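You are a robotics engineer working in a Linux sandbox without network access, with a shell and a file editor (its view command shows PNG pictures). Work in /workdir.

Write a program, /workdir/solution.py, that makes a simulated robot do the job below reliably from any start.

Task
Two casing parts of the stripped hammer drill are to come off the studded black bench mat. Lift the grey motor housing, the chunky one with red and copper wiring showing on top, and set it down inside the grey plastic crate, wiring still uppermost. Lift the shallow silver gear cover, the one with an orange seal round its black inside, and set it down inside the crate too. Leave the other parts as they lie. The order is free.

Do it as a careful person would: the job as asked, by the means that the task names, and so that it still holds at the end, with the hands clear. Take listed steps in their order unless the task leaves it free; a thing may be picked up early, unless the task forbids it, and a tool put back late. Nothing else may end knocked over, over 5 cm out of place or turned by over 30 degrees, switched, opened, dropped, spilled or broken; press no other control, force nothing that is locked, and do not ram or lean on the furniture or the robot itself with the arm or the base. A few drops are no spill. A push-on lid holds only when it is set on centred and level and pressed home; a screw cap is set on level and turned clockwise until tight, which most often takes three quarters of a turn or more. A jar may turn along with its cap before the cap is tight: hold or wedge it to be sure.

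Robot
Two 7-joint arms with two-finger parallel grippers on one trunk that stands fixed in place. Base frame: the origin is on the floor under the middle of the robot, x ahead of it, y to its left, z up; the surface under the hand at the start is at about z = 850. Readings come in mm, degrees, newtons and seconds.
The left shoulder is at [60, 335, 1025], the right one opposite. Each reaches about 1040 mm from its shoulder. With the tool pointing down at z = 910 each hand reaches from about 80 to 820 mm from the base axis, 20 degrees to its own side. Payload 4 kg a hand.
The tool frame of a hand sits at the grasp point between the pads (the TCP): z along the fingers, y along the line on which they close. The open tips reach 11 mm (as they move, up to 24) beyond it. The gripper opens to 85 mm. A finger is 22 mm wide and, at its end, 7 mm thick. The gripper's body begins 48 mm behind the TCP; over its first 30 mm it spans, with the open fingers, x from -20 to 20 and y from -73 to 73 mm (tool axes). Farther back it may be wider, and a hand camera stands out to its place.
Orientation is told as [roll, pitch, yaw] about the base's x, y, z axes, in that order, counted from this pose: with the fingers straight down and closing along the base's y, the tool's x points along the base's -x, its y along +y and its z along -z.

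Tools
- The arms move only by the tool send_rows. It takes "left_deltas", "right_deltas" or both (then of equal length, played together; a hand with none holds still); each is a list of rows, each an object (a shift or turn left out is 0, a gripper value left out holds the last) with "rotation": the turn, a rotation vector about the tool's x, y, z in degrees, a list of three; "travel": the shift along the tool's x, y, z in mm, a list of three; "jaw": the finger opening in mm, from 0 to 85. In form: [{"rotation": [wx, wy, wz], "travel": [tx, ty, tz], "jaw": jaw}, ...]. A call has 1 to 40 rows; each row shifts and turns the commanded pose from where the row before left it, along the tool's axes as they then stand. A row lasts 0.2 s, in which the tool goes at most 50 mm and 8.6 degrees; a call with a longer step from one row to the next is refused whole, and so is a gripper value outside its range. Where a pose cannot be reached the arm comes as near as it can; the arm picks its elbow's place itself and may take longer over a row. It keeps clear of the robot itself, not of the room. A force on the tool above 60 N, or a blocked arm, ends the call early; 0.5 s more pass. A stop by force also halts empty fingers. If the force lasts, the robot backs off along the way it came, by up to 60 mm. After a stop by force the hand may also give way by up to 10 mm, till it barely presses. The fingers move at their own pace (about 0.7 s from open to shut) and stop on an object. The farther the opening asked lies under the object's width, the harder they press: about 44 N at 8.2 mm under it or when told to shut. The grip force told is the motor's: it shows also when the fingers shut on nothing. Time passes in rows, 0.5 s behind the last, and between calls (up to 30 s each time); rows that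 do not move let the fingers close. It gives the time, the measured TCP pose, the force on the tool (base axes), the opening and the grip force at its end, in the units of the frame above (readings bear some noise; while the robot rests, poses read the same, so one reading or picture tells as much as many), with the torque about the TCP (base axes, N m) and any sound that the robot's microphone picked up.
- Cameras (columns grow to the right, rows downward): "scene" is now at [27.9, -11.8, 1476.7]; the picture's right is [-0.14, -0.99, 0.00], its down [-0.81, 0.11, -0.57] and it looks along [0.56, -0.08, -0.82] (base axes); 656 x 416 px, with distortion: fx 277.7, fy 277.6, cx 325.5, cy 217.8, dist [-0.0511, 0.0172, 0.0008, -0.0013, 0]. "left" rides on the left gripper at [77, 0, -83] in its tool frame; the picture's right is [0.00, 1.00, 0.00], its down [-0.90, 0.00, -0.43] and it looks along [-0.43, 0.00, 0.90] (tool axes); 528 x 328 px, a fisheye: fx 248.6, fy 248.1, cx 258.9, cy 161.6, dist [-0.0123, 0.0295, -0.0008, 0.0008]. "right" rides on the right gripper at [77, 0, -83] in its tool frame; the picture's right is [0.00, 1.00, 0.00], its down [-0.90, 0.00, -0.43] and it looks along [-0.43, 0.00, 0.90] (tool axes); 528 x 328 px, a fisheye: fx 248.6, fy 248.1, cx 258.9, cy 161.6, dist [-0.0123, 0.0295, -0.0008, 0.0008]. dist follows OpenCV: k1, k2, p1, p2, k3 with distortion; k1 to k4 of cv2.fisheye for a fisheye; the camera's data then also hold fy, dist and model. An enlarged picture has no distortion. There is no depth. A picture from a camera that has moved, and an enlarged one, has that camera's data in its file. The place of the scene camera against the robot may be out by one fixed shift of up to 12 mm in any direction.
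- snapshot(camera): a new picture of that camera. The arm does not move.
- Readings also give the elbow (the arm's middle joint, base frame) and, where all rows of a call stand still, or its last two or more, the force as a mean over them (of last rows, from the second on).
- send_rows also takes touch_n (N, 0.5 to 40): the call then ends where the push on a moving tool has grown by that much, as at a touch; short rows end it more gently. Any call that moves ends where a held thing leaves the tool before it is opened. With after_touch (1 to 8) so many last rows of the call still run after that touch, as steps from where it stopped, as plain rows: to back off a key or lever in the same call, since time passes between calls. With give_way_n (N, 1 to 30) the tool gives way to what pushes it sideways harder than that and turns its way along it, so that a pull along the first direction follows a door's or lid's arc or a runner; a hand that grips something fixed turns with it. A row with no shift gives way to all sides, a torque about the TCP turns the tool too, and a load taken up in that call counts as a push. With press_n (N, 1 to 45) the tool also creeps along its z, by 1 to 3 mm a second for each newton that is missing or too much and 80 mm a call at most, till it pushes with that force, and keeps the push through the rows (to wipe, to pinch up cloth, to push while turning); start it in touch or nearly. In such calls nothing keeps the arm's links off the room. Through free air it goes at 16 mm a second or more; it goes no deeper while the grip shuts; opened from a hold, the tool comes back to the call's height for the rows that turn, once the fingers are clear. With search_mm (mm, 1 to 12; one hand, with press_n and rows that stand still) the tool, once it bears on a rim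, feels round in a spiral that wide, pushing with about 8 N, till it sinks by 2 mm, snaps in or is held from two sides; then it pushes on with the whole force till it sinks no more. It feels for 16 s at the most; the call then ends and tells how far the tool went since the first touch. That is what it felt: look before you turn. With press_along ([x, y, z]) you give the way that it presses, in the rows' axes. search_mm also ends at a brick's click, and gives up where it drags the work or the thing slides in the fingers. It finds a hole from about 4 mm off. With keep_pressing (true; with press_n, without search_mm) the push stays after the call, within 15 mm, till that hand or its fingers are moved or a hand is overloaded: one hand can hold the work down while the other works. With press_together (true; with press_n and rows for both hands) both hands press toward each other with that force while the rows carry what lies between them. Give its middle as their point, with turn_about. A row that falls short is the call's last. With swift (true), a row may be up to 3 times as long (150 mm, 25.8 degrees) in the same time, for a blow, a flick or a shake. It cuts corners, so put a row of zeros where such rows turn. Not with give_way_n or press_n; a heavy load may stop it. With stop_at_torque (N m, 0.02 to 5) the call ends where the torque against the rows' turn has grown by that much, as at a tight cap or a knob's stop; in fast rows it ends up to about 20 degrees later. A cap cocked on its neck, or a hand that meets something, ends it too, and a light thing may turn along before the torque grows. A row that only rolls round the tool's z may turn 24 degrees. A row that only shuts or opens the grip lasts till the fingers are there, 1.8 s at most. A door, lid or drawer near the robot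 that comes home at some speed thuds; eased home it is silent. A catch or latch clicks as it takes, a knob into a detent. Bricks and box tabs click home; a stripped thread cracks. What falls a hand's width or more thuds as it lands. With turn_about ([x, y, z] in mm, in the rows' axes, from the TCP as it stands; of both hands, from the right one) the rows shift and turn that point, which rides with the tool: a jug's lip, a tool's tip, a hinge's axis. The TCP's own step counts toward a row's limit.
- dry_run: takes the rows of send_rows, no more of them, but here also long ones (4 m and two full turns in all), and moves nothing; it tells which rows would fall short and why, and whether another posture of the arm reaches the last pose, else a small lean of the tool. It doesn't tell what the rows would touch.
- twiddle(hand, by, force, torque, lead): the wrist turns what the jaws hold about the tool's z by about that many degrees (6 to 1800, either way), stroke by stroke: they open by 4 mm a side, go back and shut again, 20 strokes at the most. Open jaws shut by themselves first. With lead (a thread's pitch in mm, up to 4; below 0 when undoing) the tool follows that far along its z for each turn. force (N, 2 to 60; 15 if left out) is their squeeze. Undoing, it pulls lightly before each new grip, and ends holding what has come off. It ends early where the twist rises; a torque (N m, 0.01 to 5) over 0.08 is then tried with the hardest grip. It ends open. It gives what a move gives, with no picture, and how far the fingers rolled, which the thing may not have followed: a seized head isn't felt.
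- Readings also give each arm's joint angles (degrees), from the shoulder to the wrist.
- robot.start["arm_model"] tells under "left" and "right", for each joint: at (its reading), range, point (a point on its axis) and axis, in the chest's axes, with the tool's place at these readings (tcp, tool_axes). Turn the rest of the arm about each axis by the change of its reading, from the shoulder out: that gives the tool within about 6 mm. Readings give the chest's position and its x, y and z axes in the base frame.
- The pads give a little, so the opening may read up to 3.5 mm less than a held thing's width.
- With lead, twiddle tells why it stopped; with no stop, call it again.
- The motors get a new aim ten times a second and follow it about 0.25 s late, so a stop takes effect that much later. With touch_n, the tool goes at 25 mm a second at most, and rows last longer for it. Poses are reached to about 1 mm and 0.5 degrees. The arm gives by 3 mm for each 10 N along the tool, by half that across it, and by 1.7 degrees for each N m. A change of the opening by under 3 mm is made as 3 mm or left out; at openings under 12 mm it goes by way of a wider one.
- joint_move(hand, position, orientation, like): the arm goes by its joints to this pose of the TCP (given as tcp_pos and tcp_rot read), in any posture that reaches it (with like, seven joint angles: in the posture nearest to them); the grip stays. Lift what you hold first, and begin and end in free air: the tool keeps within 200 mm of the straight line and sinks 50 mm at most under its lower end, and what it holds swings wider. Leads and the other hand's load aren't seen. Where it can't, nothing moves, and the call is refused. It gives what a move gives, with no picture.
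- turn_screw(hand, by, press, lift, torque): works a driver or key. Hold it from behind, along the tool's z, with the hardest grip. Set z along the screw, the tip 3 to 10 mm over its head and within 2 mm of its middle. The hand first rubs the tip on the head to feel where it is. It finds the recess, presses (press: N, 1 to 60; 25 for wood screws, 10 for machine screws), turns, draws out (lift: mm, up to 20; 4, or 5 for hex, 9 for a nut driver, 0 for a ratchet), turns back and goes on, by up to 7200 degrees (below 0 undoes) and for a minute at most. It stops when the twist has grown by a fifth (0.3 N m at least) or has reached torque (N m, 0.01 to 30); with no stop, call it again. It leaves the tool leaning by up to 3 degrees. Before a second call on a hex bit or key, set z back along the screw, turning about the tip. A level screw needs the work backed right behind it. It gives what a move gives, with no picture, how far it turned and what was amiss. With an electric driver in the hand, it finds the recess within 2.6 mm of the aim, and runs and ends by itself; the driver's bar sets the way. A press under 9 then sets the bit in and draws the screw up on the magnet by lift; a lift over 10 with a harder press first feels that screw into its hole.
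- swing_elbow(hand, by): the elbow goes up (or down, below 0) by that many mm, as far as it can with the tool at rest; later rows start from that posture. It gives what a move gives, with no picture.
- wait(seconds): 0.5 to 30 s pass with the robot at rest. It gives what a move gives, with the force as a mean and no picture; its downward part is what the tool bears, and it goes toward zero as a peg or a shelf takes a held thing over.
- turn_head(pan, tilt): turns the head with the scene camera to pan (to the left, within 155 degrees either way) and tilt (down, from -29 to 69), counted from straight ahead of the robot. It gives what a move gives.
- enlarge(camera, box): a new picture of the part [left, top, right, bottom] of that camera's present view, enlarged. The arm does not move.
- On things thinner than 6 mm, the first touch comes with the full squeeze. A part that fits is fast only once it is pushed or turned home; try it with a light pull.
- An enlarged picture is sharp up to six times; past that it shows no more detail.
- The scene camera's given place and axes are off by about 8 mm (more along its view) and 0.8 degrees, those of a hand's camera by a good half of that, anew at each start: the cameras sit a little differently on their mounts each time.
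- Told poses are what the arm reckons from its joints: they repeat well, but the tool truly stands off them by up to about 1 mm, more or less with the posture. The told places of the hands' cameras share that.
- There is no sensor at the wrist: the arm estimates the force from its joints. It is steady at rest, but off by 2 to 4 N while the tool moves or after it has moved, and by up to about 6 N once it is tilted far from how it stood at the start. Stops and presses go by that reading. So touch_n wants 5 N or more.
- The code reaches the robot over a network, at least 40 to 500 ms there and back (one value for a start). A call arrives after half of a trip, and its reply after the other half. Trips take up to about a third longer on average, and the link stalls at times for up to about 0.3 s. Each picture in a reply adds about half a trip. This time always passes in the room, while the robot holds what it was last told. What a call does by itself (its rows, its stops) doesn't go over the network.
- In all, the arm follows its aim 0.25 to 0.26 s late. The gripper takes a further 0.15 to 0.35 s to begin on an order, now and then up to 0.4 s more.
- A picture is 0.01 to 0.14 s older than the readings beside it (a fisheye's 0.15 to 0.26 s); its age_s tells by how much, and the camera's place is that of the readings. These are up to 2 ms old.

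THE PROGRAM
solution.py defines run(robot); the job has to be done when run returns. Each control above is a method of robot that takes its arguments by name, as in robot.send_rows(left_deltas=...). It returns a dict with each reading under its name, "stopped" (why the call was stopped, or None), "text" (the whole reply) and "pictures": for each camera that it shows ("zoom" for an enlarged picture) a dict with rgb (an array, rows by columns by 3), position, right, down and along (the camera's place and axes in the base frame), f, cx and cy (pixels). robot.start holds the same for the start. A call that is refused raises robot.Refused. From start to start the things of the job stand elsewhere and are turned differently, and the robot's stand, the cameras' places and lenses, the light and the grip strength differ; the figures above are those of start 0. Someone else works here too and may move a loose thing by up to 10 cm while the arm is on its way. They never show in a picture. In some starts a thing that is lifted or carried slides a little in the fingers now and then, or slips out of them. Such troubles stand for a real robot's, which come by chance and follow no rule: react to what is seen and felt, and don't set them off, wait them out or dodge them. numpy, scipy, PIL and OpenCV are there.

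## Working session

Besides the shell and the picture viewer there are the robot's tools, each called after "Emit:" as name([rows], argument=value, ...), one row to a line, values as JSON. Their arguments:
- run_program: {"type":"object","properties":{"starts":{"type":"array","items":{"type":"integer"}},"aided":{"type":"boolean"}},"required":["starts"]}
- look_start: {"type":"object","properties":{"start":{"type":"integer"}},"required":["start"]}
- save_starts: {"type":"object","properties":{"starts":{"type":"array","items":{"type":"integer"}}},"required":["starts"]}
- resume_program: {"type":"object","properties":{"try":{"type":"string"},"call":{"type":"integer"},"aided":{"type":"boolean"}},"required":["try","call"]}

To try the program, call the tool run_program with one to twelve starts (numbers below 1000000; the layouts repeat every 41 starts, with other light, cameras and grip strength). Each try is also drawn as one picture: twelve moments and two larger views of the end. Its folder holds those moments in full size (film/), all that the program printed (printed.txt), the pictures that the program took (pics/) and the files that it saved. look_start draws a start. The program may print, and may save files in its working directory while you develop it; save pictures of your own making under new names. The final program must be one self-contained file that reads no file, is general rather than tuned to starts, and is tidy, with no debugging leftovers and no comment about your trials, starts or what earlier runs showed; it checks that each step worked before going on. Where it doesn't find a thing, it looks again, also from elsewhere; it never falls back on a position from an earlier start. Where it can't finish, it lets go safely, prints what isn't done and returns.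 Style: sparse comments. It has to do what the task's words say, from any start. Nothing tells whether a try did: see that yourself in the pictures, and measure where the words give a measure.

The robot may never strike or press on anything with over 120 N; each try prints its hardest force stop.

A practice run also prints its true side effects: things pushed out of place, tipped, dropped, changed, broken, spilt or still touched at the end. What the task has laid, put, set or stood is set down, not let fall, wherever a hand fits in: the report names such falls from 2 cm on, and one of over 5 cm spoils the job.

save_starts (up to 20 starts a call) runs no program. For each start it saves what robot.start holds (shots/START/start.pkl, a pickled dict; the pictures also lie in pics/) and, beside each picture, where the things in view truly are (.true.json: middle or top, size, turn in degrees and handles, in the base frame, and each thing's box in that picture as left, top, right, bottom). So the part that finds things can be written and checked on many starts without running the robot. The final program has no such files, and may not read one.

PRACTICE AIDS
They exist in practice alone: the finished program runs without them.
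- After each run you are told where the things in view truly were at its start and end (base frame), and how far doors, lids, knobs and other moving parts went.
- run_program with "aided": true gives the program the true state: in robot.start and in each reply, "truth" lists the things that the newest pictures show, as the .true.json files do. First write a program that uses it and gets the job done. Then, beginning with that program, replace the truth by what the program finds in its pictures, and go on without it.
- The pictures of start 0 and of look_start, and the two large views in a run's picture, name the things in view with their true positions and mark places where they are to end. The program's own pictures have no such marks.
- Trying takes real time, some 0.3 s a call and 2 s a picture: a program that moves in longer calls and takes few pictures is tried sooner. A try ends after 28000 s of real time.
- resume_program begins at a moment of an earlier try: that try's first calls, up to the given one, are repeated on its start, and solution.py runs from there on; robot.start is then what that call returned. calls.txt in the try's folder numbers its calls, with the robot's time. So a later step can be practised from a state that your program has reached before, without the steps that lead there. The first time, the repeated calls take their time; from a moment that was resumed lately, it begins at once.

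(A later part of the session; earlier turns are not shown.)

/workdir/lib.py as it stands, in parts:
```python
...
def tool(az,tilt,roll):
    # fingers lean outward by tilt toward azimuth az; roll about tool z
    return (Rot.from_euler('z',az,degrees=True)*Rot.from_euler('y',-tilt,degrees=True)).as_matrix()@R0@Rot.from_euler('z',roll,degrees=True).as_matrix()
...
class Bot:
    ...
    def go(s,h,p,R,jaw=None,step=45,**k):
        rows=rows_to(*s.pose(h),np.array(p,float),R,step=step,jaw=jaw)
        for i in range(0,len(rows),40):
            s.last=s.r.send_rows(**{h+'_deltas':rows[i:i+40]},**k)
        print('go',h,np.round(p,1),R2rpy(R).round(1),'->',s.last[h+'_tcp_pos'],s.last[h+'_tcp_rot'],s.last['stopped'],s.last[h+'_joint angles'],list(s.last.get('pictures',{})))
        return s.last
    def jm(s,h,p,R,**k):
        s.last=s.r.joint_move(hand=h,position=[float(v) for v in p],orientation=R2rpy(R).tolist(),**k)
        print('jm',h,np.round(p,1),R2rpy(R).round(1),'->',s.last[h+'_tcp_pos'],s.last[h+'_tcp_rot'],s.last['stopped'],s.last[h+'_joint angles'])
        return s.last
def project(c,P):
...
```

View /workdir/runs/004_start3/film.png

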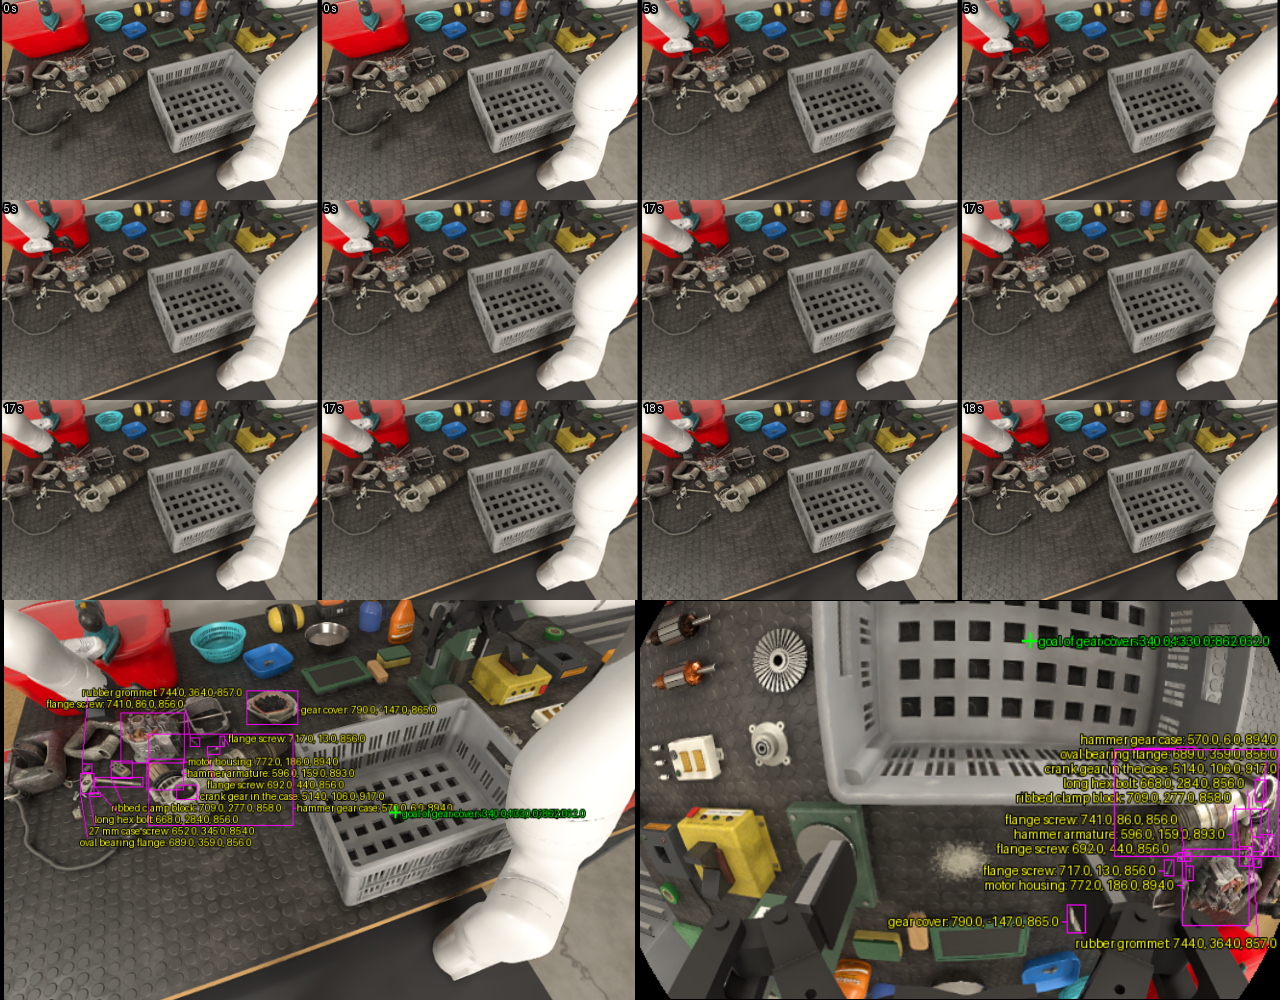

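```bash
cd /workdir; cat > mont.py <<'E'
import cv2,sys,numpy as np
def mont(ims,cols,out=None,scale=1):
    ims=[cv2.imread(i) if isinstance(i,str) else i for i in ims]
    ims=[cv2.cvtColor(i,cv2.COLOR_GRAY2BGR) if i.ndim==2 else i for i in ims]
    if scale!=1: ims=[cv2.resize(i,None,fx=scale,fy=scale,interpolation=cv2.INTER_CUBIC if scale>1 else cv2.INTER_AREA) for i in ims]
    rows=[]
    W=max(i.shape[1] for i in ims)
    for k in range(0,len(ims),cols):
        g=ims[k:k+cols];H=max(i.shape[0] for i in g)
        r=np.zeros((H,W*cols,3),np.uint8)
        for j,i in enumerate(g): r[:i.shape[0],j*W:j*W+i.shape[1]]=i
        rows.append(r)
    m=np.vstack(rows)
    if out: cv2.imwrite(out,m)
    return m
if __name__=='__main__': mont(sys.argv[4:],int(sys.argv[2]),sys.argv[1],float(sys.argv[3]))
E
p=runs/004_start3/pics; python3 mont.py v/a.png 2 1 $p/001_zoom.png $p/002_zoom.png $p/007_left.png $p/012_left.png $p/008_zoom.png $p/013_zoom.png; cat $p/008_zoom.json $p/007_left.json
```

```text
{"position": [636.2, 207.0, 1036.3], "right": [0.1765, 0.9843, -0.0037], "down": [0.5557, -0.0965, 0.8258], "along": [0.8124, -0.1477, -0.564], "f": 428.6, "cx": 261.0, "cy": 267.4, "age_s": 0.225}{"position": [636.2, 207.0, 1036.3], "right": [0.1764, 0.9843, -0.004], "down": [0.5559, -0.0963, 0.8257], "along": [0.8123, -0.1478, -0.5642], "f": 248.6, "cx": 258.9, "cy": 161.6, "fy": 248.1, "dist": [-0.0123, 0.0295, -0.0008, 0.0008], "model": "fisheye", "age_s": 0.219}
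```

View /workdir/v/a.png

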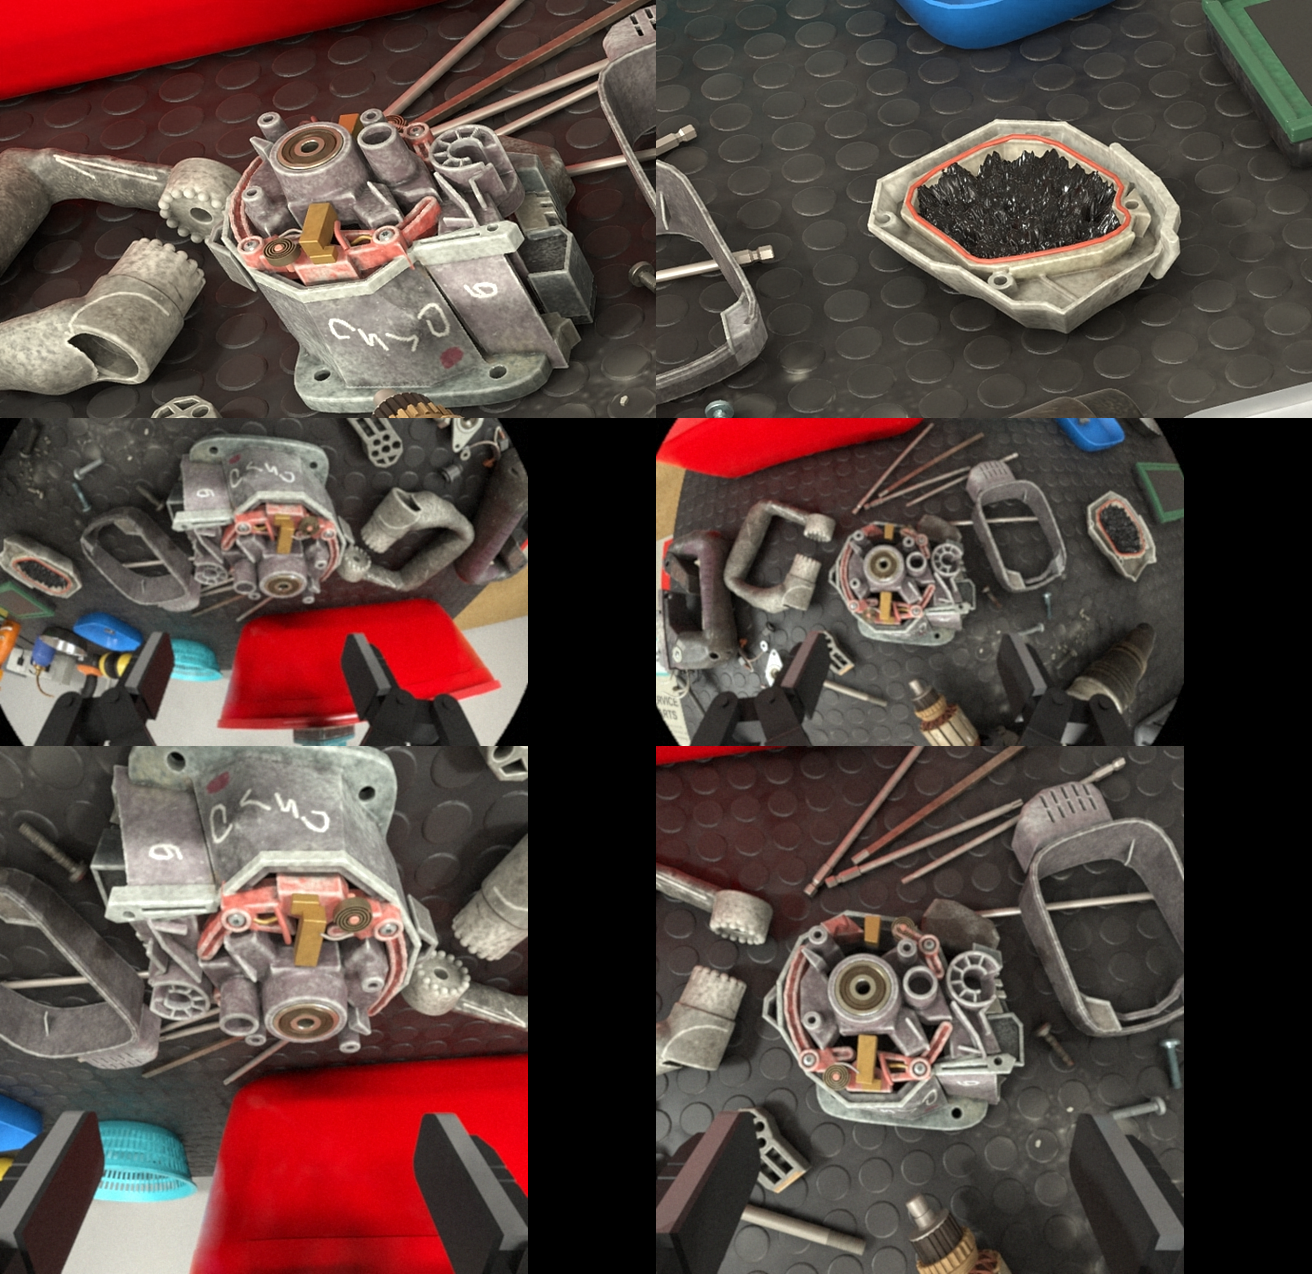

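```bash
cd /workdir; cat >> lib.py <<'E'
CAMP=np.array([77.,0,-83]);CAML=np.array([-0.43,0,0.903]);CAML/=np.linalg.norm(CAML)
def view_pose(target,dist,az,lean,side=0,roll=180):
    R=Rot.from_euler('z',az,degrees=True).as_matrix()@Rot.from_euler('x',side,degrees=True).as_matrix()@tool(0,lean+(25.4 if roll==180 else -25.4),roll)
    cam=np.array(target)-dist*(R@CAML)
    return cam-R@CAMP,R
def zoom(robot,h,c,P,half):
    u,v=project(c,P)
    return robot.enlarge(camera=h,box=[int(u-half),int(v-half),int(u+half),int(v+half)])
E
cat lib.py > solution.py; cat >> solution.py <<'E'
def run(robot):
    b=Bot(robot)
    T={t['name']:t for t in robot.start['truth']}
    out=[]
    for h,n,az0,top,dist in [('left','motor housing',-12,915,220),('right','gear cover',14,870,200)]:
        m=np.array(T[n]['centre']);m[2]=top
        p,R=view_pose(m,dist+40,az0,10)
        b.jm(h,p,R)
        for az,lean,side in [(0,0,0),(0,12,0),(0,30,0),(0,12,15),(0,0,15),(0,15,30),(0,0,-15),(0,12,-15),(0,15,-30),(-35,12,0),(35,12,0),(0,-10,0),(0,-18,0)]:
            p,R=view_pose(m,dist,az0+az,lean,side)
            b.go(h,p,R)
            robot.wait(seconds=0.5)
            r=robot.snapshot(camera=h);c=r['pictures'][h]
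            z=zoom(robot,h,c,m,105)['pictures']['zoom']
            out.append((h,b.last,c,z))
        p,R=view_pose(m,dist+40,az0,10)
        b.go(h,p,R)
        b.go(h,p+[-200,200 if h=='left' else -200,50],R)
    pickle.dump(out,open('views.pkl','wb'))
E
```

```text
(no output)
```

Emit:
run_program(starts=[3], aided=true)

```text
start 3: the program ran to its end; ended at 120 s after 110 calls; force stops 0; side effects: none; picture: runs/005_start3/film.png
truly, at the start (base frame, mm): motor housing middle [772.0, 186.0, 894.0], turned -90.0 degrees; parts crate top [340.0, -330.0, 862.0], turned -90.0 degrees; gear cover middle [790.0, -147.0, 865.0], turned 29.0 degrees; hammer cord middle [530.0, 426.0, 862.0]; finished-work crate middle [340.0, -330.0, 935.0], turned -90.0 degrees; press ram middle [640.0, -620.0, 1042.0], slid to 0.0 (shut 0.0, open 32.0); cord clamp middle [604.0, 381.0, 853.0], turned -90.0 degrees; 27 mm case screw middle [652.0, 345.0, 854.0], turned 81.0 degrees; wired suppressor middle [715.0, 395.0, 857.0], turned -90.0 degrees; hammer plug middle [487.0, 266.0, 866.0], turned -60.0 degrees; oval bearing flange middle [689.0, 359.0, 856.0], turned -90.0 degrees; small digital scale tare button middle [339.0, 635.0, 759.0], slid to -0.0 (shut 0.0, open 2.0); small digital scale middle [425.0, 690.0, 749.0], turned -90.0 degrees; hammer rear handle middle [778.0, 484.0, 879.0], turned -90.0 degrees; face gear middle [355.0, -660.0, 857.0], turned -90.0 degrees; hammer trigger middle [793.0, 443.0, 883.0], slid to -0.0 (shut 0.0, open 5.0)
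truly, at the end (base frame, mm): motor housing middle [772.0, 186.0, 894.0], turned -90.0 degrees; parts crate top [341.0, -331.0, 862.0], turned -90.0 degrees; gear cover middle [790.0, -147.0, 865.0], turned 29.0 degrees; finished-work crate middle [341.0, -331.0, 935.0], turned -90.0 degrees; hammer cord middle [530.0, 426.0, 862.0]; cord clamp middle [604.0, 381.0, 853.0], turned -90.0 degrees; hammer plug middle [487.0, 266.0, 866.0], turned -60.0 degrees; press ram middle [640.0, -620.0, 1042.0], slid to 0.0 (shut 0.0, open 32.0); 22 mm case screw middle [658.0, 386.0, 854.0], turned -22.0 degrees; 27 mm case screw middle [652.0, 345.0, 854.0], turned 81.0 degrees; 24 mm case screw middle [658.0, 369.0, 854.0], turned -143.0 degrees; 22 mm case screw middle [669.0, 352.0, 854.0], turned 163.0 degrees; oval bearing flange middle [689.0, 359.0, 856.0], turned -90.0 degrees; long hex bolt middle [668.0, 284.0, 856.0], turned -116.0 degrees; wired suppressor middle [715.0, 395.0, 857.0], turned -90.0 degrees; hammer armature middle [596.0, 159.0, 893.0], turned to -0.0 degrees (shut 0.0, open 360.0)
truly, parts that move: press ram slides from 0 (shut) to 32 (open) mm: 0 at the start, 0 to 0 on the way, 0 at the end; small digital scale tare button slides from 0 (shut) to 2 (open) mm: -0 at the start, -0 to -0 on the way, -0 at the end; hammer trigger slides from 0 (shut) to 5 (open) mm: -0 at the start, -0 to -0 on the way, -0 at the end; hammer armature turns from 0 (shut) to 360 (open) degrees: -0 at the start, -0 to -0 on the way, -0 at the end; crank gear in the case turns from 0 (shut) to 360 (open) degrees: -0 at the start, -0 to -0 on the way, -0 at the end; bit case lid turns from 0 (shut) to 170 (open) degrees: -0 at the start, -0 to -0 on the way, -0 at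 the end
, 38.2, -35.8, 80.2, 40.7, 36.0, -29.4]
go right [ 757.3 -155.2  962. ] [   0.    25.4 -166. ] -> [756.8, -154.4, 961.5] [0.0, 25.2, -166.0] None [-2.5, 48.0, -37.3, 63.1, 36.5, 53.2, -21.0] []
go right [ 739.4 -159.6  953. ] [   0.    37.4 -166. ] -> [738.9, -160.7, 952.4] [-0.1, 37.4, -165.8] None [-8.0, 41.6, -37.8, 85.5, 54.0, 29.4, -40.8] []
go right [ 717.  -165.2  932.8] [   0.    55.4 -166. ] -> [717.3, -164.2, 933.8] [-0.2, 55.5, -166.0] None [44.0, 42.0, 45.4, 110.9, 43.0, -31.9, -59.2] []
go right [ 744.6 -180.4  950.1] [ -18.6   35.9 -177.2] -> [744.9, -181.8, 949.0] [-18.3, 35.8, -177.4] None [22.6, 39.6, 30.2, 86.3, 112.7, -39.1, -127.6] []
go right [ 763.  -178.3  958.9] [ -16.5   24.5 -173. ] -> [763.1, -176.7, 960.4] [-16.7, 24.6, -173.1] None [22.3, 47.5, 38.3, 64.5, 124.6, -61.7, -146.6] []
go right [ 745.  -199.5  939.4] [-37.2  34.1 170.9] -> [745.2, -198.9, 938.5] [-36.9, 34.1, 171.2] None [8.0, 41.8, 19.2, 88.5, 98.8, -46.2, -115.4] []
go right [ 751.5 -132.1  958.9] [  16.5   24.5 -159. ] -> [751.9, -133.0, 959.4] [16.4, 24.8, -158.9] None [47.7, 52.7, 57.4, 65.2, 144.3, -53.5, -162.4] []
go right [ 734.2 -138.8  950.1] [  18.6   35.9 -154.8] -> [733.5, -138.6, 949.4] [18.6, 35.8, -154.8] None [55.5, 48.3, 59.2, 86.9, 129.3, -30.3, -145.1] []
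go right [ 725.6 -121.8  939.4] [  37.2   34.1 -142.9] -> [725.5, -122.2, 940.4] [37.3, 34.1, -142.9] None [67.2, 58.0, 69.1, 89.5, 134.0, -24.3, -151.1] []
go right [ 741.3 -128.3  953. ] [  0.   37.4 159. ] -> [727.3, -125.0, 962.9] [7.3, 39.2, 170.9] stopped in row 6 (right hand): the arm was blocked (upper arm on something outside); the commanded pose is now the measured one [64.4, 74.2, 100.9, 77.8, 106.4, -63.9, -175.5] []
go right [ 755.8 -186.3  953. ] [   0.    37.4 -131. ] -> [755.2, -185.4, 952.4] [0.4, 37.3, -130.6] None [27.1, 52.1, 56.7, 73.5, 98.5, -71.3, -90.8] []
go right [ 773.3 -151.2  966.5] [   0.    15.4 -166. ] -> [774.4, -153.7, 966.7] [-0.3, 15.1, -166.6] None [31.9, 65.0, 80.3, 38.7, 107.6, -89.5, -159.8] []
go right [ 786.5 -147.9  967.9] [   0.     7.4 -166. ] -> [782.3, -149.0, 967.9] [0.0, 10.1, -166.1] None [19.2, 68.3, 77.1, 9.7, 105.6, -99.2, -175.4] []
go right [ 735.6 -160.6  994.1] [   0.    35.4 -166. ] -> [735.7, -161.6, 994.0] [0.0, 35.2, -165.6] None [52.2, 56.8, 85.6, 82.5, 97.7, -65.7, -131.0] []
go right [ 535.6 -360.6 1044.1] [   0.    35.4 -166. ] -> [533.8, -359.0, 1043.8] [-0.3, 35.7, -166.4] None [56.1, 33.2, 104.7, 115.8, 110.1, -69.6, -95.0] []
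```

```bash
cd /workdir; cp runs/005_start3/views.pkl . ; head -20 runs/005_start3/printed.txt; python3 -c "
import pickle,mont
V=pickle.load(open('views.pkl','rb'))
mont.mont([v[3]['rgb'][:,:,::-1] for v in V[:12]],4,'v/a.png',0.8)
mont.mont([v[3]['rgb'][:,:,::-1] for v in V[13:25]],4,'v/b.png',0.8)
"
```

```text
jm left [ 713.8  198.4 1058.8] [  0.   35.4 168. ] -> [713.5, 198.3, 1058.8] [0.0, 35.2, 168.0] None [-9.6, 30.5, -34.3, 79.4, 28.8, 41.5, -19.7]
go left [ 739.  193. 1027.] [  0.   25.4 168. ] -> [739.6, 192.7, 1027.2] [0.1, 25.4, 167.9] None [-4.6, 40.6, -33.5, 62.7, 27.6, 57.6, -15.1] []
go left [ 717.   197.7 1017.5] [  0.   37.4 168. ] -> [716.3, 197.7, 1017.8] [-0.5, 37.8, 168.0] None [-12.2, 33.1, -38.3, 86.6, 42.1, 33.2, -31.7] []
go left [688.7 203.7 995.1] [  0.   55.4 168. ] -> [689.2, 204.0, 994.7] [0.9, 55.1, 168.7] None [35.8, 27.6, 34.9, 114.0, 47.8, -21.2, -54.6] []
go left [ 711.5  171.7 1014. ] [-18.6  35.9 156.8] -> [711.1, 171.5, 1014.3] [-18.8, 35.9, 156.6] None [8.9, 31.2, -20.3, 86.3, 51.3, 38.2, -40.3] []
go left [ 733.   164.7 1023.2] [-16.5  24.5 161. ] -> [733.1, 164.2, 1022.3] [-16.5, 24.4, 161.0] None [12.8, 39.6, -17.8, 62.8, 35.1, 60.0, -21.9] []
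go left [ 701.5  150.2 1001.1] [-37.2  34.1 144.9] -> [702.0, 151.3, 1002.7] [-37.0, 34.4, 145.0] None [32.8, 32.6, 3.2, 90.5, 61.7, 37.9, -52.0] []
go left [ 745.1  221.4 1023.2] [ 16.5  24.5 175. ] -> [744.7, 220.9, 1023.2] [16.2, 24.6, 175.0] None [-14.4, 42.4, -33.9, 62.1, 8.2, 55.3, -1.5] []
go left [ 722.5  223.7 1014. ] [ 18.6  35.9 179.2] -> [722.1, 223.5, 1014.1] [18.5, 35.9, 178.8] None [-23.0, 35.7, -39.4, 85.1, 9.4, 29.1, -2.9] []
go left [ 722.1  247.4 1001.1] [  37.2   34.1 -168.9] -> [722.2, 247.5, 1000.1] [37.0, 34.3, -169.0] None [-38.9, 45.2, -54.0, 88.3, 1.1, 24.2, 6.7] []
go left [ 733.6  227.1 1017.5] [  0.   37.4 133. ] -> [733.5, 227.7, 1017.6] [0.5, 37.2, 133.3] None [-29.8, 47.5, -55.8, 70.7, 18.1, 47.6, 33.6] []
go left [ 720.2  164.  1017.5] [   0.    37.4 -157. ] -> [720.6, 163.9, 1018.7] [0.7, 37.7, -156.2] None [38.7, 36.4, 22.9, 74.3, 17.9, 45.5, -56.3] []
go left [ 758.5  188.9 1031.1] [  0.   15.4 168. ] -> [759.2, 188.2, 1031.2] [-0.4, 15.2, 167.8] None [10.9, 49.5, -1.9, 34.8, 1.7, 80.6, 0.2] []
go left [ 774.5  185.5 1031.9] [  0.    7.4 168. ] -> [768.2, 186.6, 1030.8] [0.2, 10.5, 167.7] None [11.2, 63.5, -0.1, 3.6, -0.3, 102.4, 1.0] []
go left [ 713.8  198.4 1058.8] [  0.   35.4 168. ] -> [713.2, 198.4, 1058.6] [-0.2, 35.2, 167.9] None [14.8, 26.3, 5.7, 80.5, -5.2, 38.2, 4.6] []
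go left [ 513.8  398.4 1108.8] [  0.   35.4 168. ] -> [513.8, 397.2, 1108.2] [0.1, 35.6, 168.1] None [-13.7, -1.0, 7.2, 106.8, -25.8, 46.2, 46.2] []
jm right [ 735.6 -160.6  994.1] [   0.    35.4 -166. ] -> [736.0, -160.8, 994.6] [0.1, 35.5, -166.1] None [-6.2, 38.2, -35.8, 80.2, 40.7, 36.0, -29.4]
go right [ 757.3 -155.2  962. ] [   0.    25.4 -166. ] -> [756.8, -154.4, 961.5] [0.0, 25.2, -166.0] None [-2.5, 48.0, -37.3, 63.1, 36.5, 53.2, -21.0] []
go right [ 739.4 -159.6  953. ] [   0.    37.4 -166. ] -> [738.9, -160.7, 952.4] [-0.1, 37.4, -165.8] None [-8.0, 41.6, -37.8, 85.5, 54.0, 29.4, -40.8] []
go right [ 717.  -165.2  932.8] [   0.    55.4 -166. ] -> [717.3, -164.2, 933.8] [-0.2, 55.5, -166.0] None [44.0, 42.0, 45.4, 110.9, 43.0, -31.9, -59.2] []
```

View /workdir/v/a.png

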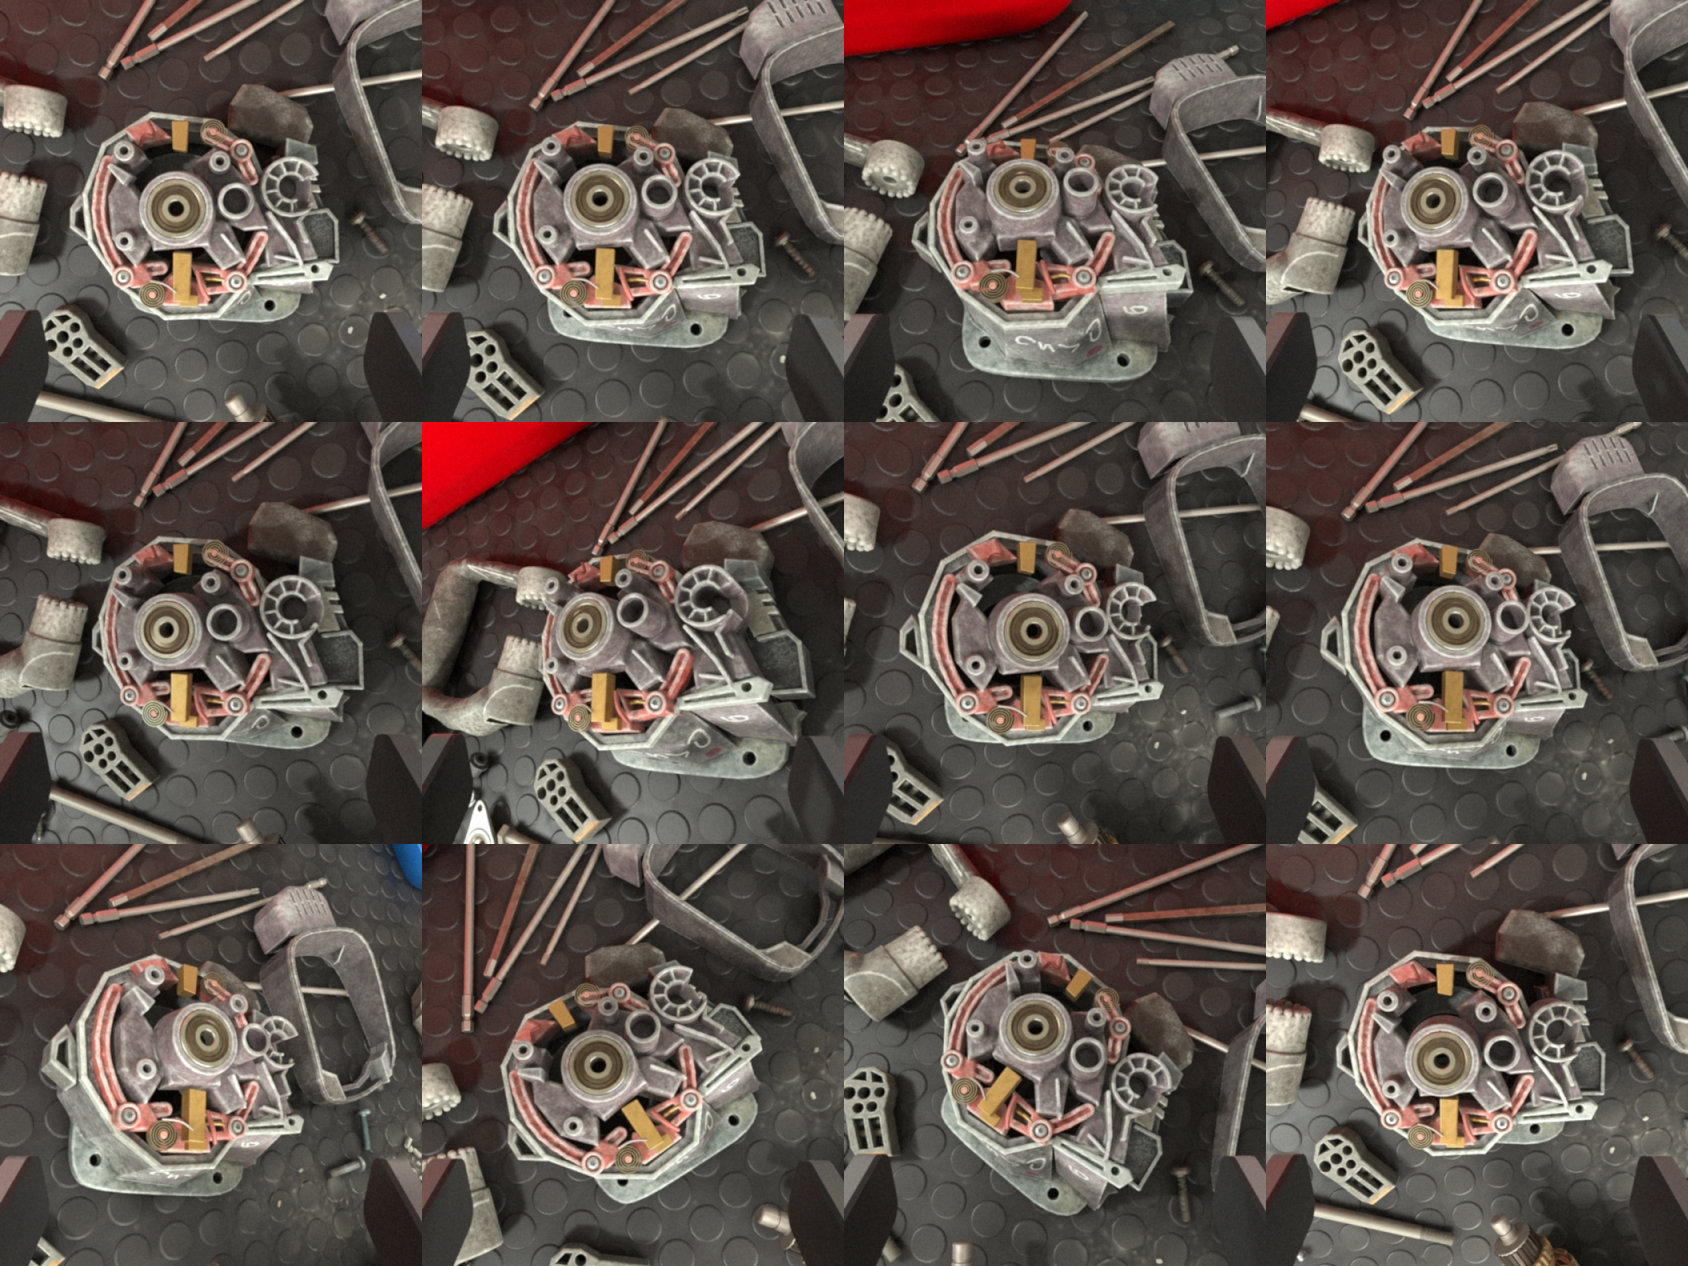

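View /workdir/v/b.png

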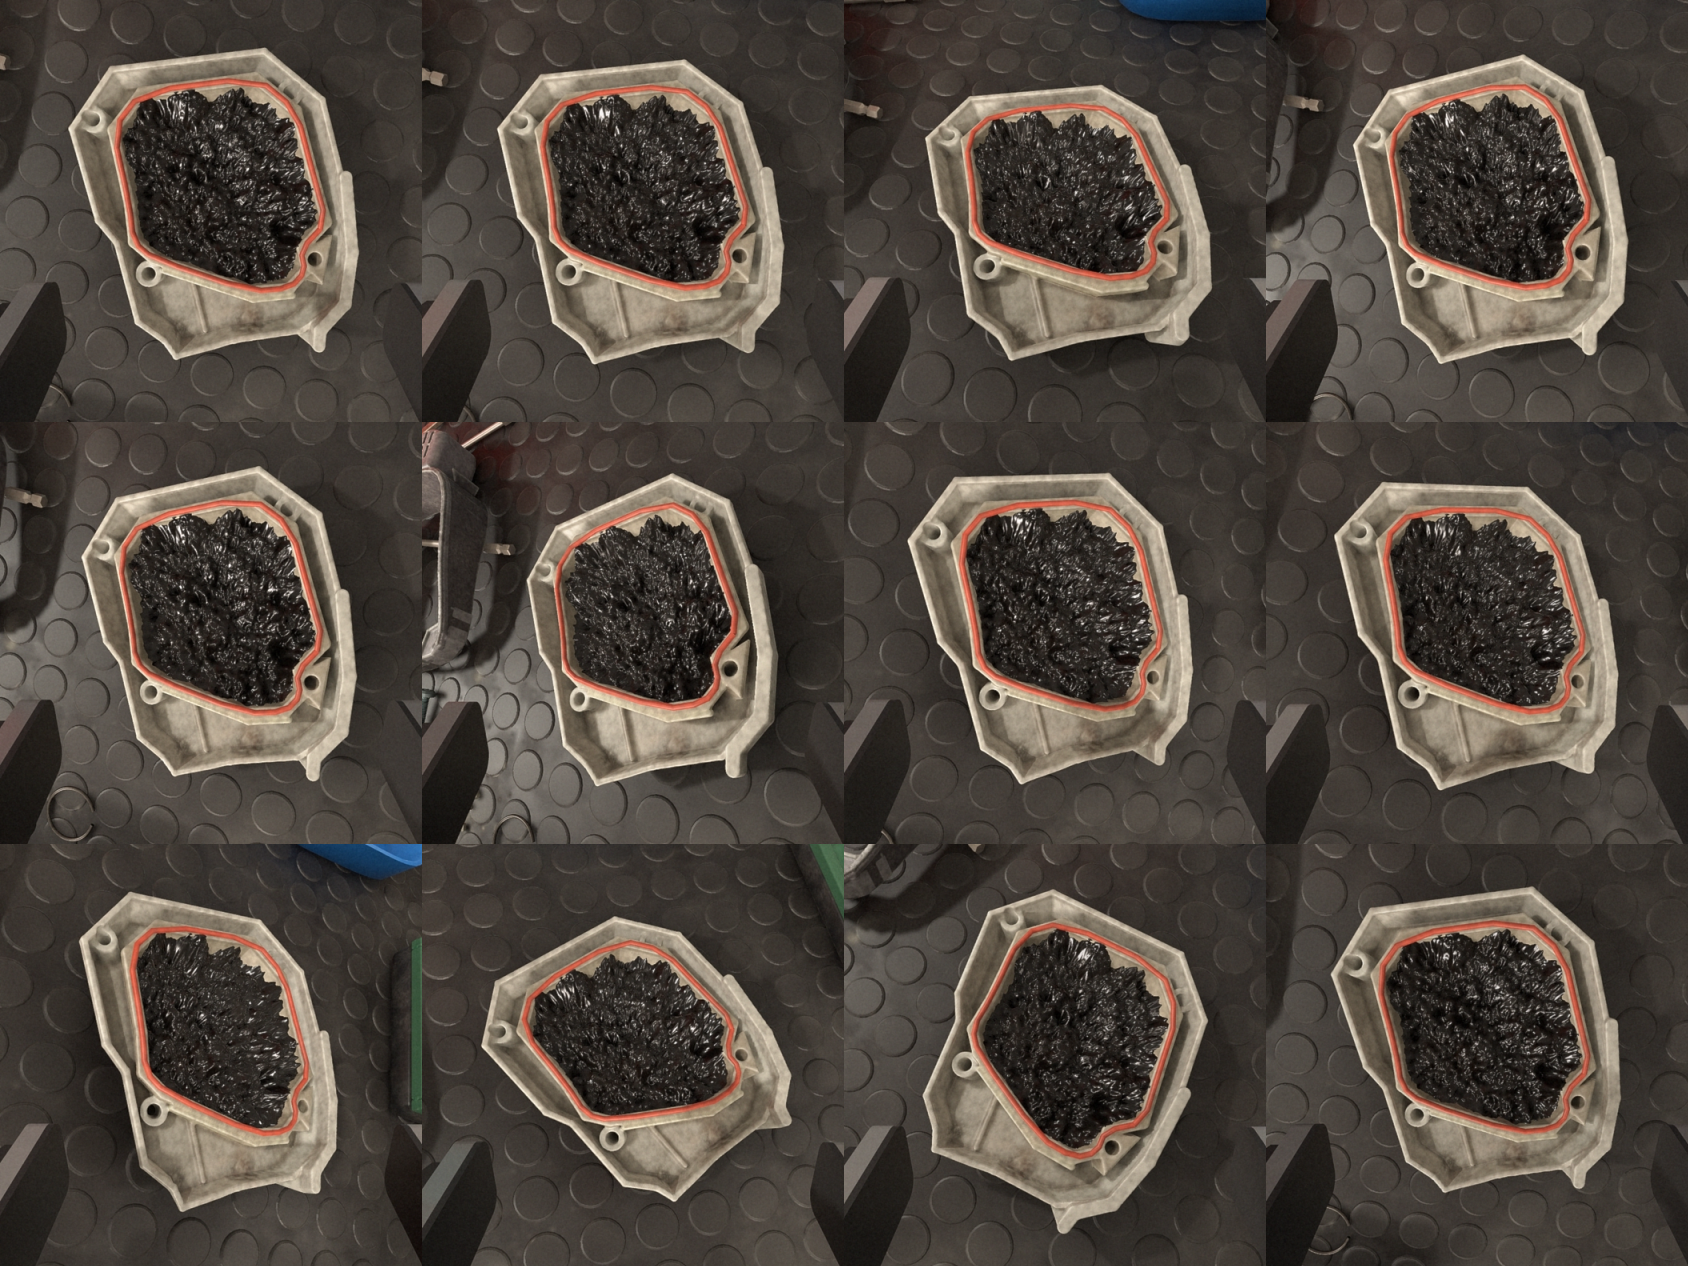

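```bash
cd /workdir; cat > recon.py <<'E'
import pickle,cv2,numpy as np,sys,mont
from lib import *
from scipy.optimize import least_squares
from scipy.sparse import lil_matrix
V=pickle.load(open('views.pkl','rb'))
def ray(c,uv):
    x=(uv[:,0]-c['cx'])/c['f'];y=(uv[:,1]-c['cy'])/c['f']
    d=x[:,None]*c['right']+y[:,None]*c['down']+c['along'];return d/np.linalg.norm(d,axis=1,keepdims=True)
def tri(p1,d1,p2,d2):
    w=p2-p1;b=(d1*d2).sum(1);e=d1@w;f=d2@w
    t=(e-b*f)/(1-b*b);s=(b*e-f)/(1-b*b)
    A=p1+t[:,None]*d1;B=p2+s[:,None]*d2
    return (A+B)/2,A-B
def adj(c,x):
    M=np.stack([c['right'],c['down'],c['along']],1);U,_,W=np.linalg.svd(M);M=U@W
    M2=M@Rot.from_rotvec(np.radians(x[3:6])).as_matrix()
    return dict(c,position=c['position']+M@x[:3],right=M2[:,0],down=M2[:,1],along=M2[:,2])
res={}
for name,vs in [('h',V[:13]),('c',V[13:])]:
    C=[v[3] for v in vs]
    sift=cv2.SIFT_create(contrastThreshold=0.02)
    F=[sift.detectAndCompute(cv2.cvtColor(c['rgb'],cv2.COLOR_RGB2GRAY),None) for c in C]
    P=[]
    for i in range(len(C)):
        for j in range(i):
            if np.linalg.norm(C[i]['position']-C[j]['position'])<30: continue
            m=[a for a,b in cv2.BFMatcher().knnMatch(F[i][1],F[j][1],k=2) if a.distance<.7*b.distance]
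            a=np.array([F[i][0][k.queryIdx].pt for k in m]).reshape(-1,2)-.25;b=np.array([F[j][0][k.trainIdx].pt for k in m]).reshape(-1,2)-.25
            X,e=tri(C[i]['position'],ray(C[i],a),C[j]['position'],ray(C[j],b))
            ok=(np.linalg.norm(e,axis=1)<5)&(X[:,2]>830)&(X[:,2]<955)
            if ok.sum()>8:P.append((i,j,a[ok],b[ok]))
    def f(x):
        D=[adj(c,x[:6]+x[6+6*k:12+6*k]) for k,c in enumerate(C)]
        r=[]
        for i,j,a,b in P:
            d1=ray(D[i],a);d2=ray(D[j],b);n=np.cross(d1,d2);n/=np.linalg.norm(n,axis=1,keepdims=True)
            r.append(n@(D[j]['position']-D[i]['position'])/0.2)
        r.append(x[:3]/4);r.append(x[3:6]/.5);r.append((x[6:].reshape(-1,6)/[.4,.4,.4,.08,.08,.08]).ravel())
        return np.concatenate(r)
    s=least_squares(f,np.zeros(6+6*len(C)),loss='soft_l1',max_nfev=25)
    print(name,s.x[:6].round(2),np.median(abs(s.fun))*.2,s.x[6:].reshape(-1,6).std(0).round(2))
    D=[adj(c,s.x[:6]+s.x[6+6*k:12+6*k]) for k,c in enumerate(C)]
    res[name]=D
    X=np.vstack([tri(D[i]['position'],ray(D[i],a),D[j]['position'],ray(D[j],b))[0] for i,j,a,b in P])
    print(np.histogram(X[:,2],np.arange(840,950,3))[0])
pickle.dump(res,open('cams.pkl','wb'))
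E
python3 recon.py
cat > sweep.py <<'E'
import pickle,cv2,numpy as np,mont
from lib import *
res=pickle.load(open('cams.pkl','rb'))
out={}
for name,c0,yaw,zs in [('h',(772,186),-90,np.arange(846,944,.75)),('c',(790,-147),29,np.arange(846,888,.5))]:
    D=res[name];s=.4;n=440
    a=(np.arange(n)-n/2+.5)*s
    U,Vv=np.meshgrid(a,-a)
    t=np.radians(yaw)
    X=c0[0]+U*np.cos(t)-Vv*np.sin(t);Y=c0[1]+U*np.sin(t)+Vv*np.cos(t)
    cost=[];col=[]
    for z in zs:
        P=np.dstack([X,Y,X*0+z])
        W=np.array([cv2.remap(c['rgb'],project(c,P).astype(np.float32),None,cv2.INTER_LINEAR) for c in D]).astype(np.float32)
        g=W.mean(3);g=np.array([k-cv2.GaussianBlur(k,(0,0),4) for k in g])
        nrm=np.array([np.sqrt(cv2.GaussianBlur(k*k,(0,0),2.5)+4) for k in g]);g/=nrm
        med=np.median(g,0);medc=np.median(W,0)
        e=np.array([cv2.GaussianBlur(abs(k-med)+abs(w-medc).mean(2)/25,(0,0),1.8) for k,w in zip(g,W)])
        cost.append(np.sort(e,0)[:9].mean(0));col.append(medc.astype(np.uint8))
    cost=np.array(cost);k=cost.argmin(0);H=cv2.medianBlur(zs[k].astype(np.float32),5)
    k=np.clip(np.round((H-zs[0])/(zs[1]-zs[0])).astype(int),0,len(zs)-1)
    I=np.take_along_axis(np.array(col),k[None,:,:,None],0)[0]
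    out[name]=(H,I,cost.min(0))
pickle.dump(out,open('hm.pkl','wb'))
E
python3 sweep.py
cat > showhm.py <<'E'
import pickle,cv2,numpy as np,mont
out=pickle.load(open('hm.pkl','rb'))
for name,top in [('h',92),('c',34)]:
    H,I,_=out[name]
    ims=[]
    for im in [I[:,:,::-1],cv2.applyColorMap(np.clip((H-850)/top*255,0,255).astype(np.uint8),cv2.COLORMAP_TURBO)]:
        im=cv2.resize(im,None,fx=2,fy=2,interpolation=cv2.INTER_CUBIC)
        for v in range(-80,81,20):
            p=int(440+v*5)
            cv2.putText(im,str(v),(p-10,12),0,.45,(255,255,255));cv2.putText(im,str(-v),(0,p+4),0,.45,(255,255,255))
            for w in range(-80,81,20): cv2.circle(im,(p,440+w*5),2,(255,255,255),-1)
        ims.append(im)
    for v in range(0,top,2 if top<40 else 10):
        y=870-int(v/top*800);c=cv2.applyColorMap(np.uint8([[v/top*255]]),cv2.COLORMAP_TURBO)[0,0].tolist()
        cv2.rectangle(ims[1],(840,y-10),(880,y+8),c,-1);cv2.putText(ims[1],str(v),(850,y+4),0,.45,(255,255,255))
    mont.mont(ims,2,f'v/hm_{name}.png')
E
python3 showhm.py
```

```text
h [-2.8000e-01 -1.8500e+00  2.0659e+02 -4.0000e-02  1.0000e-01 -1.2000e-01] 0.001213049898137161 [2.89 2.45 0.44 0.   0.13 0.  ]
[    0     0     0     0     0     0     0     0     0     0     0     0
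     0     0     0     0     0     0     0     0     0     0     0     0
     0     0     0     0 13185     0     0     0     0     0     0     0]
c [-2.8300e+00 -5.6900e+00  1.3503e+02  2.0000e-02  2.4000e-01 -1.4000e-01] 0.004609160100768294 [14.82 12.21  4.12  0.16  0.19  0.  ]
[   0    0    0    0    0    0    0    0    0    0    0    0    0    0
    0    0    0    0    0    0    0    0    0    0    0    0    0    0
    0  102 6568    1    0    0    0    0]
```

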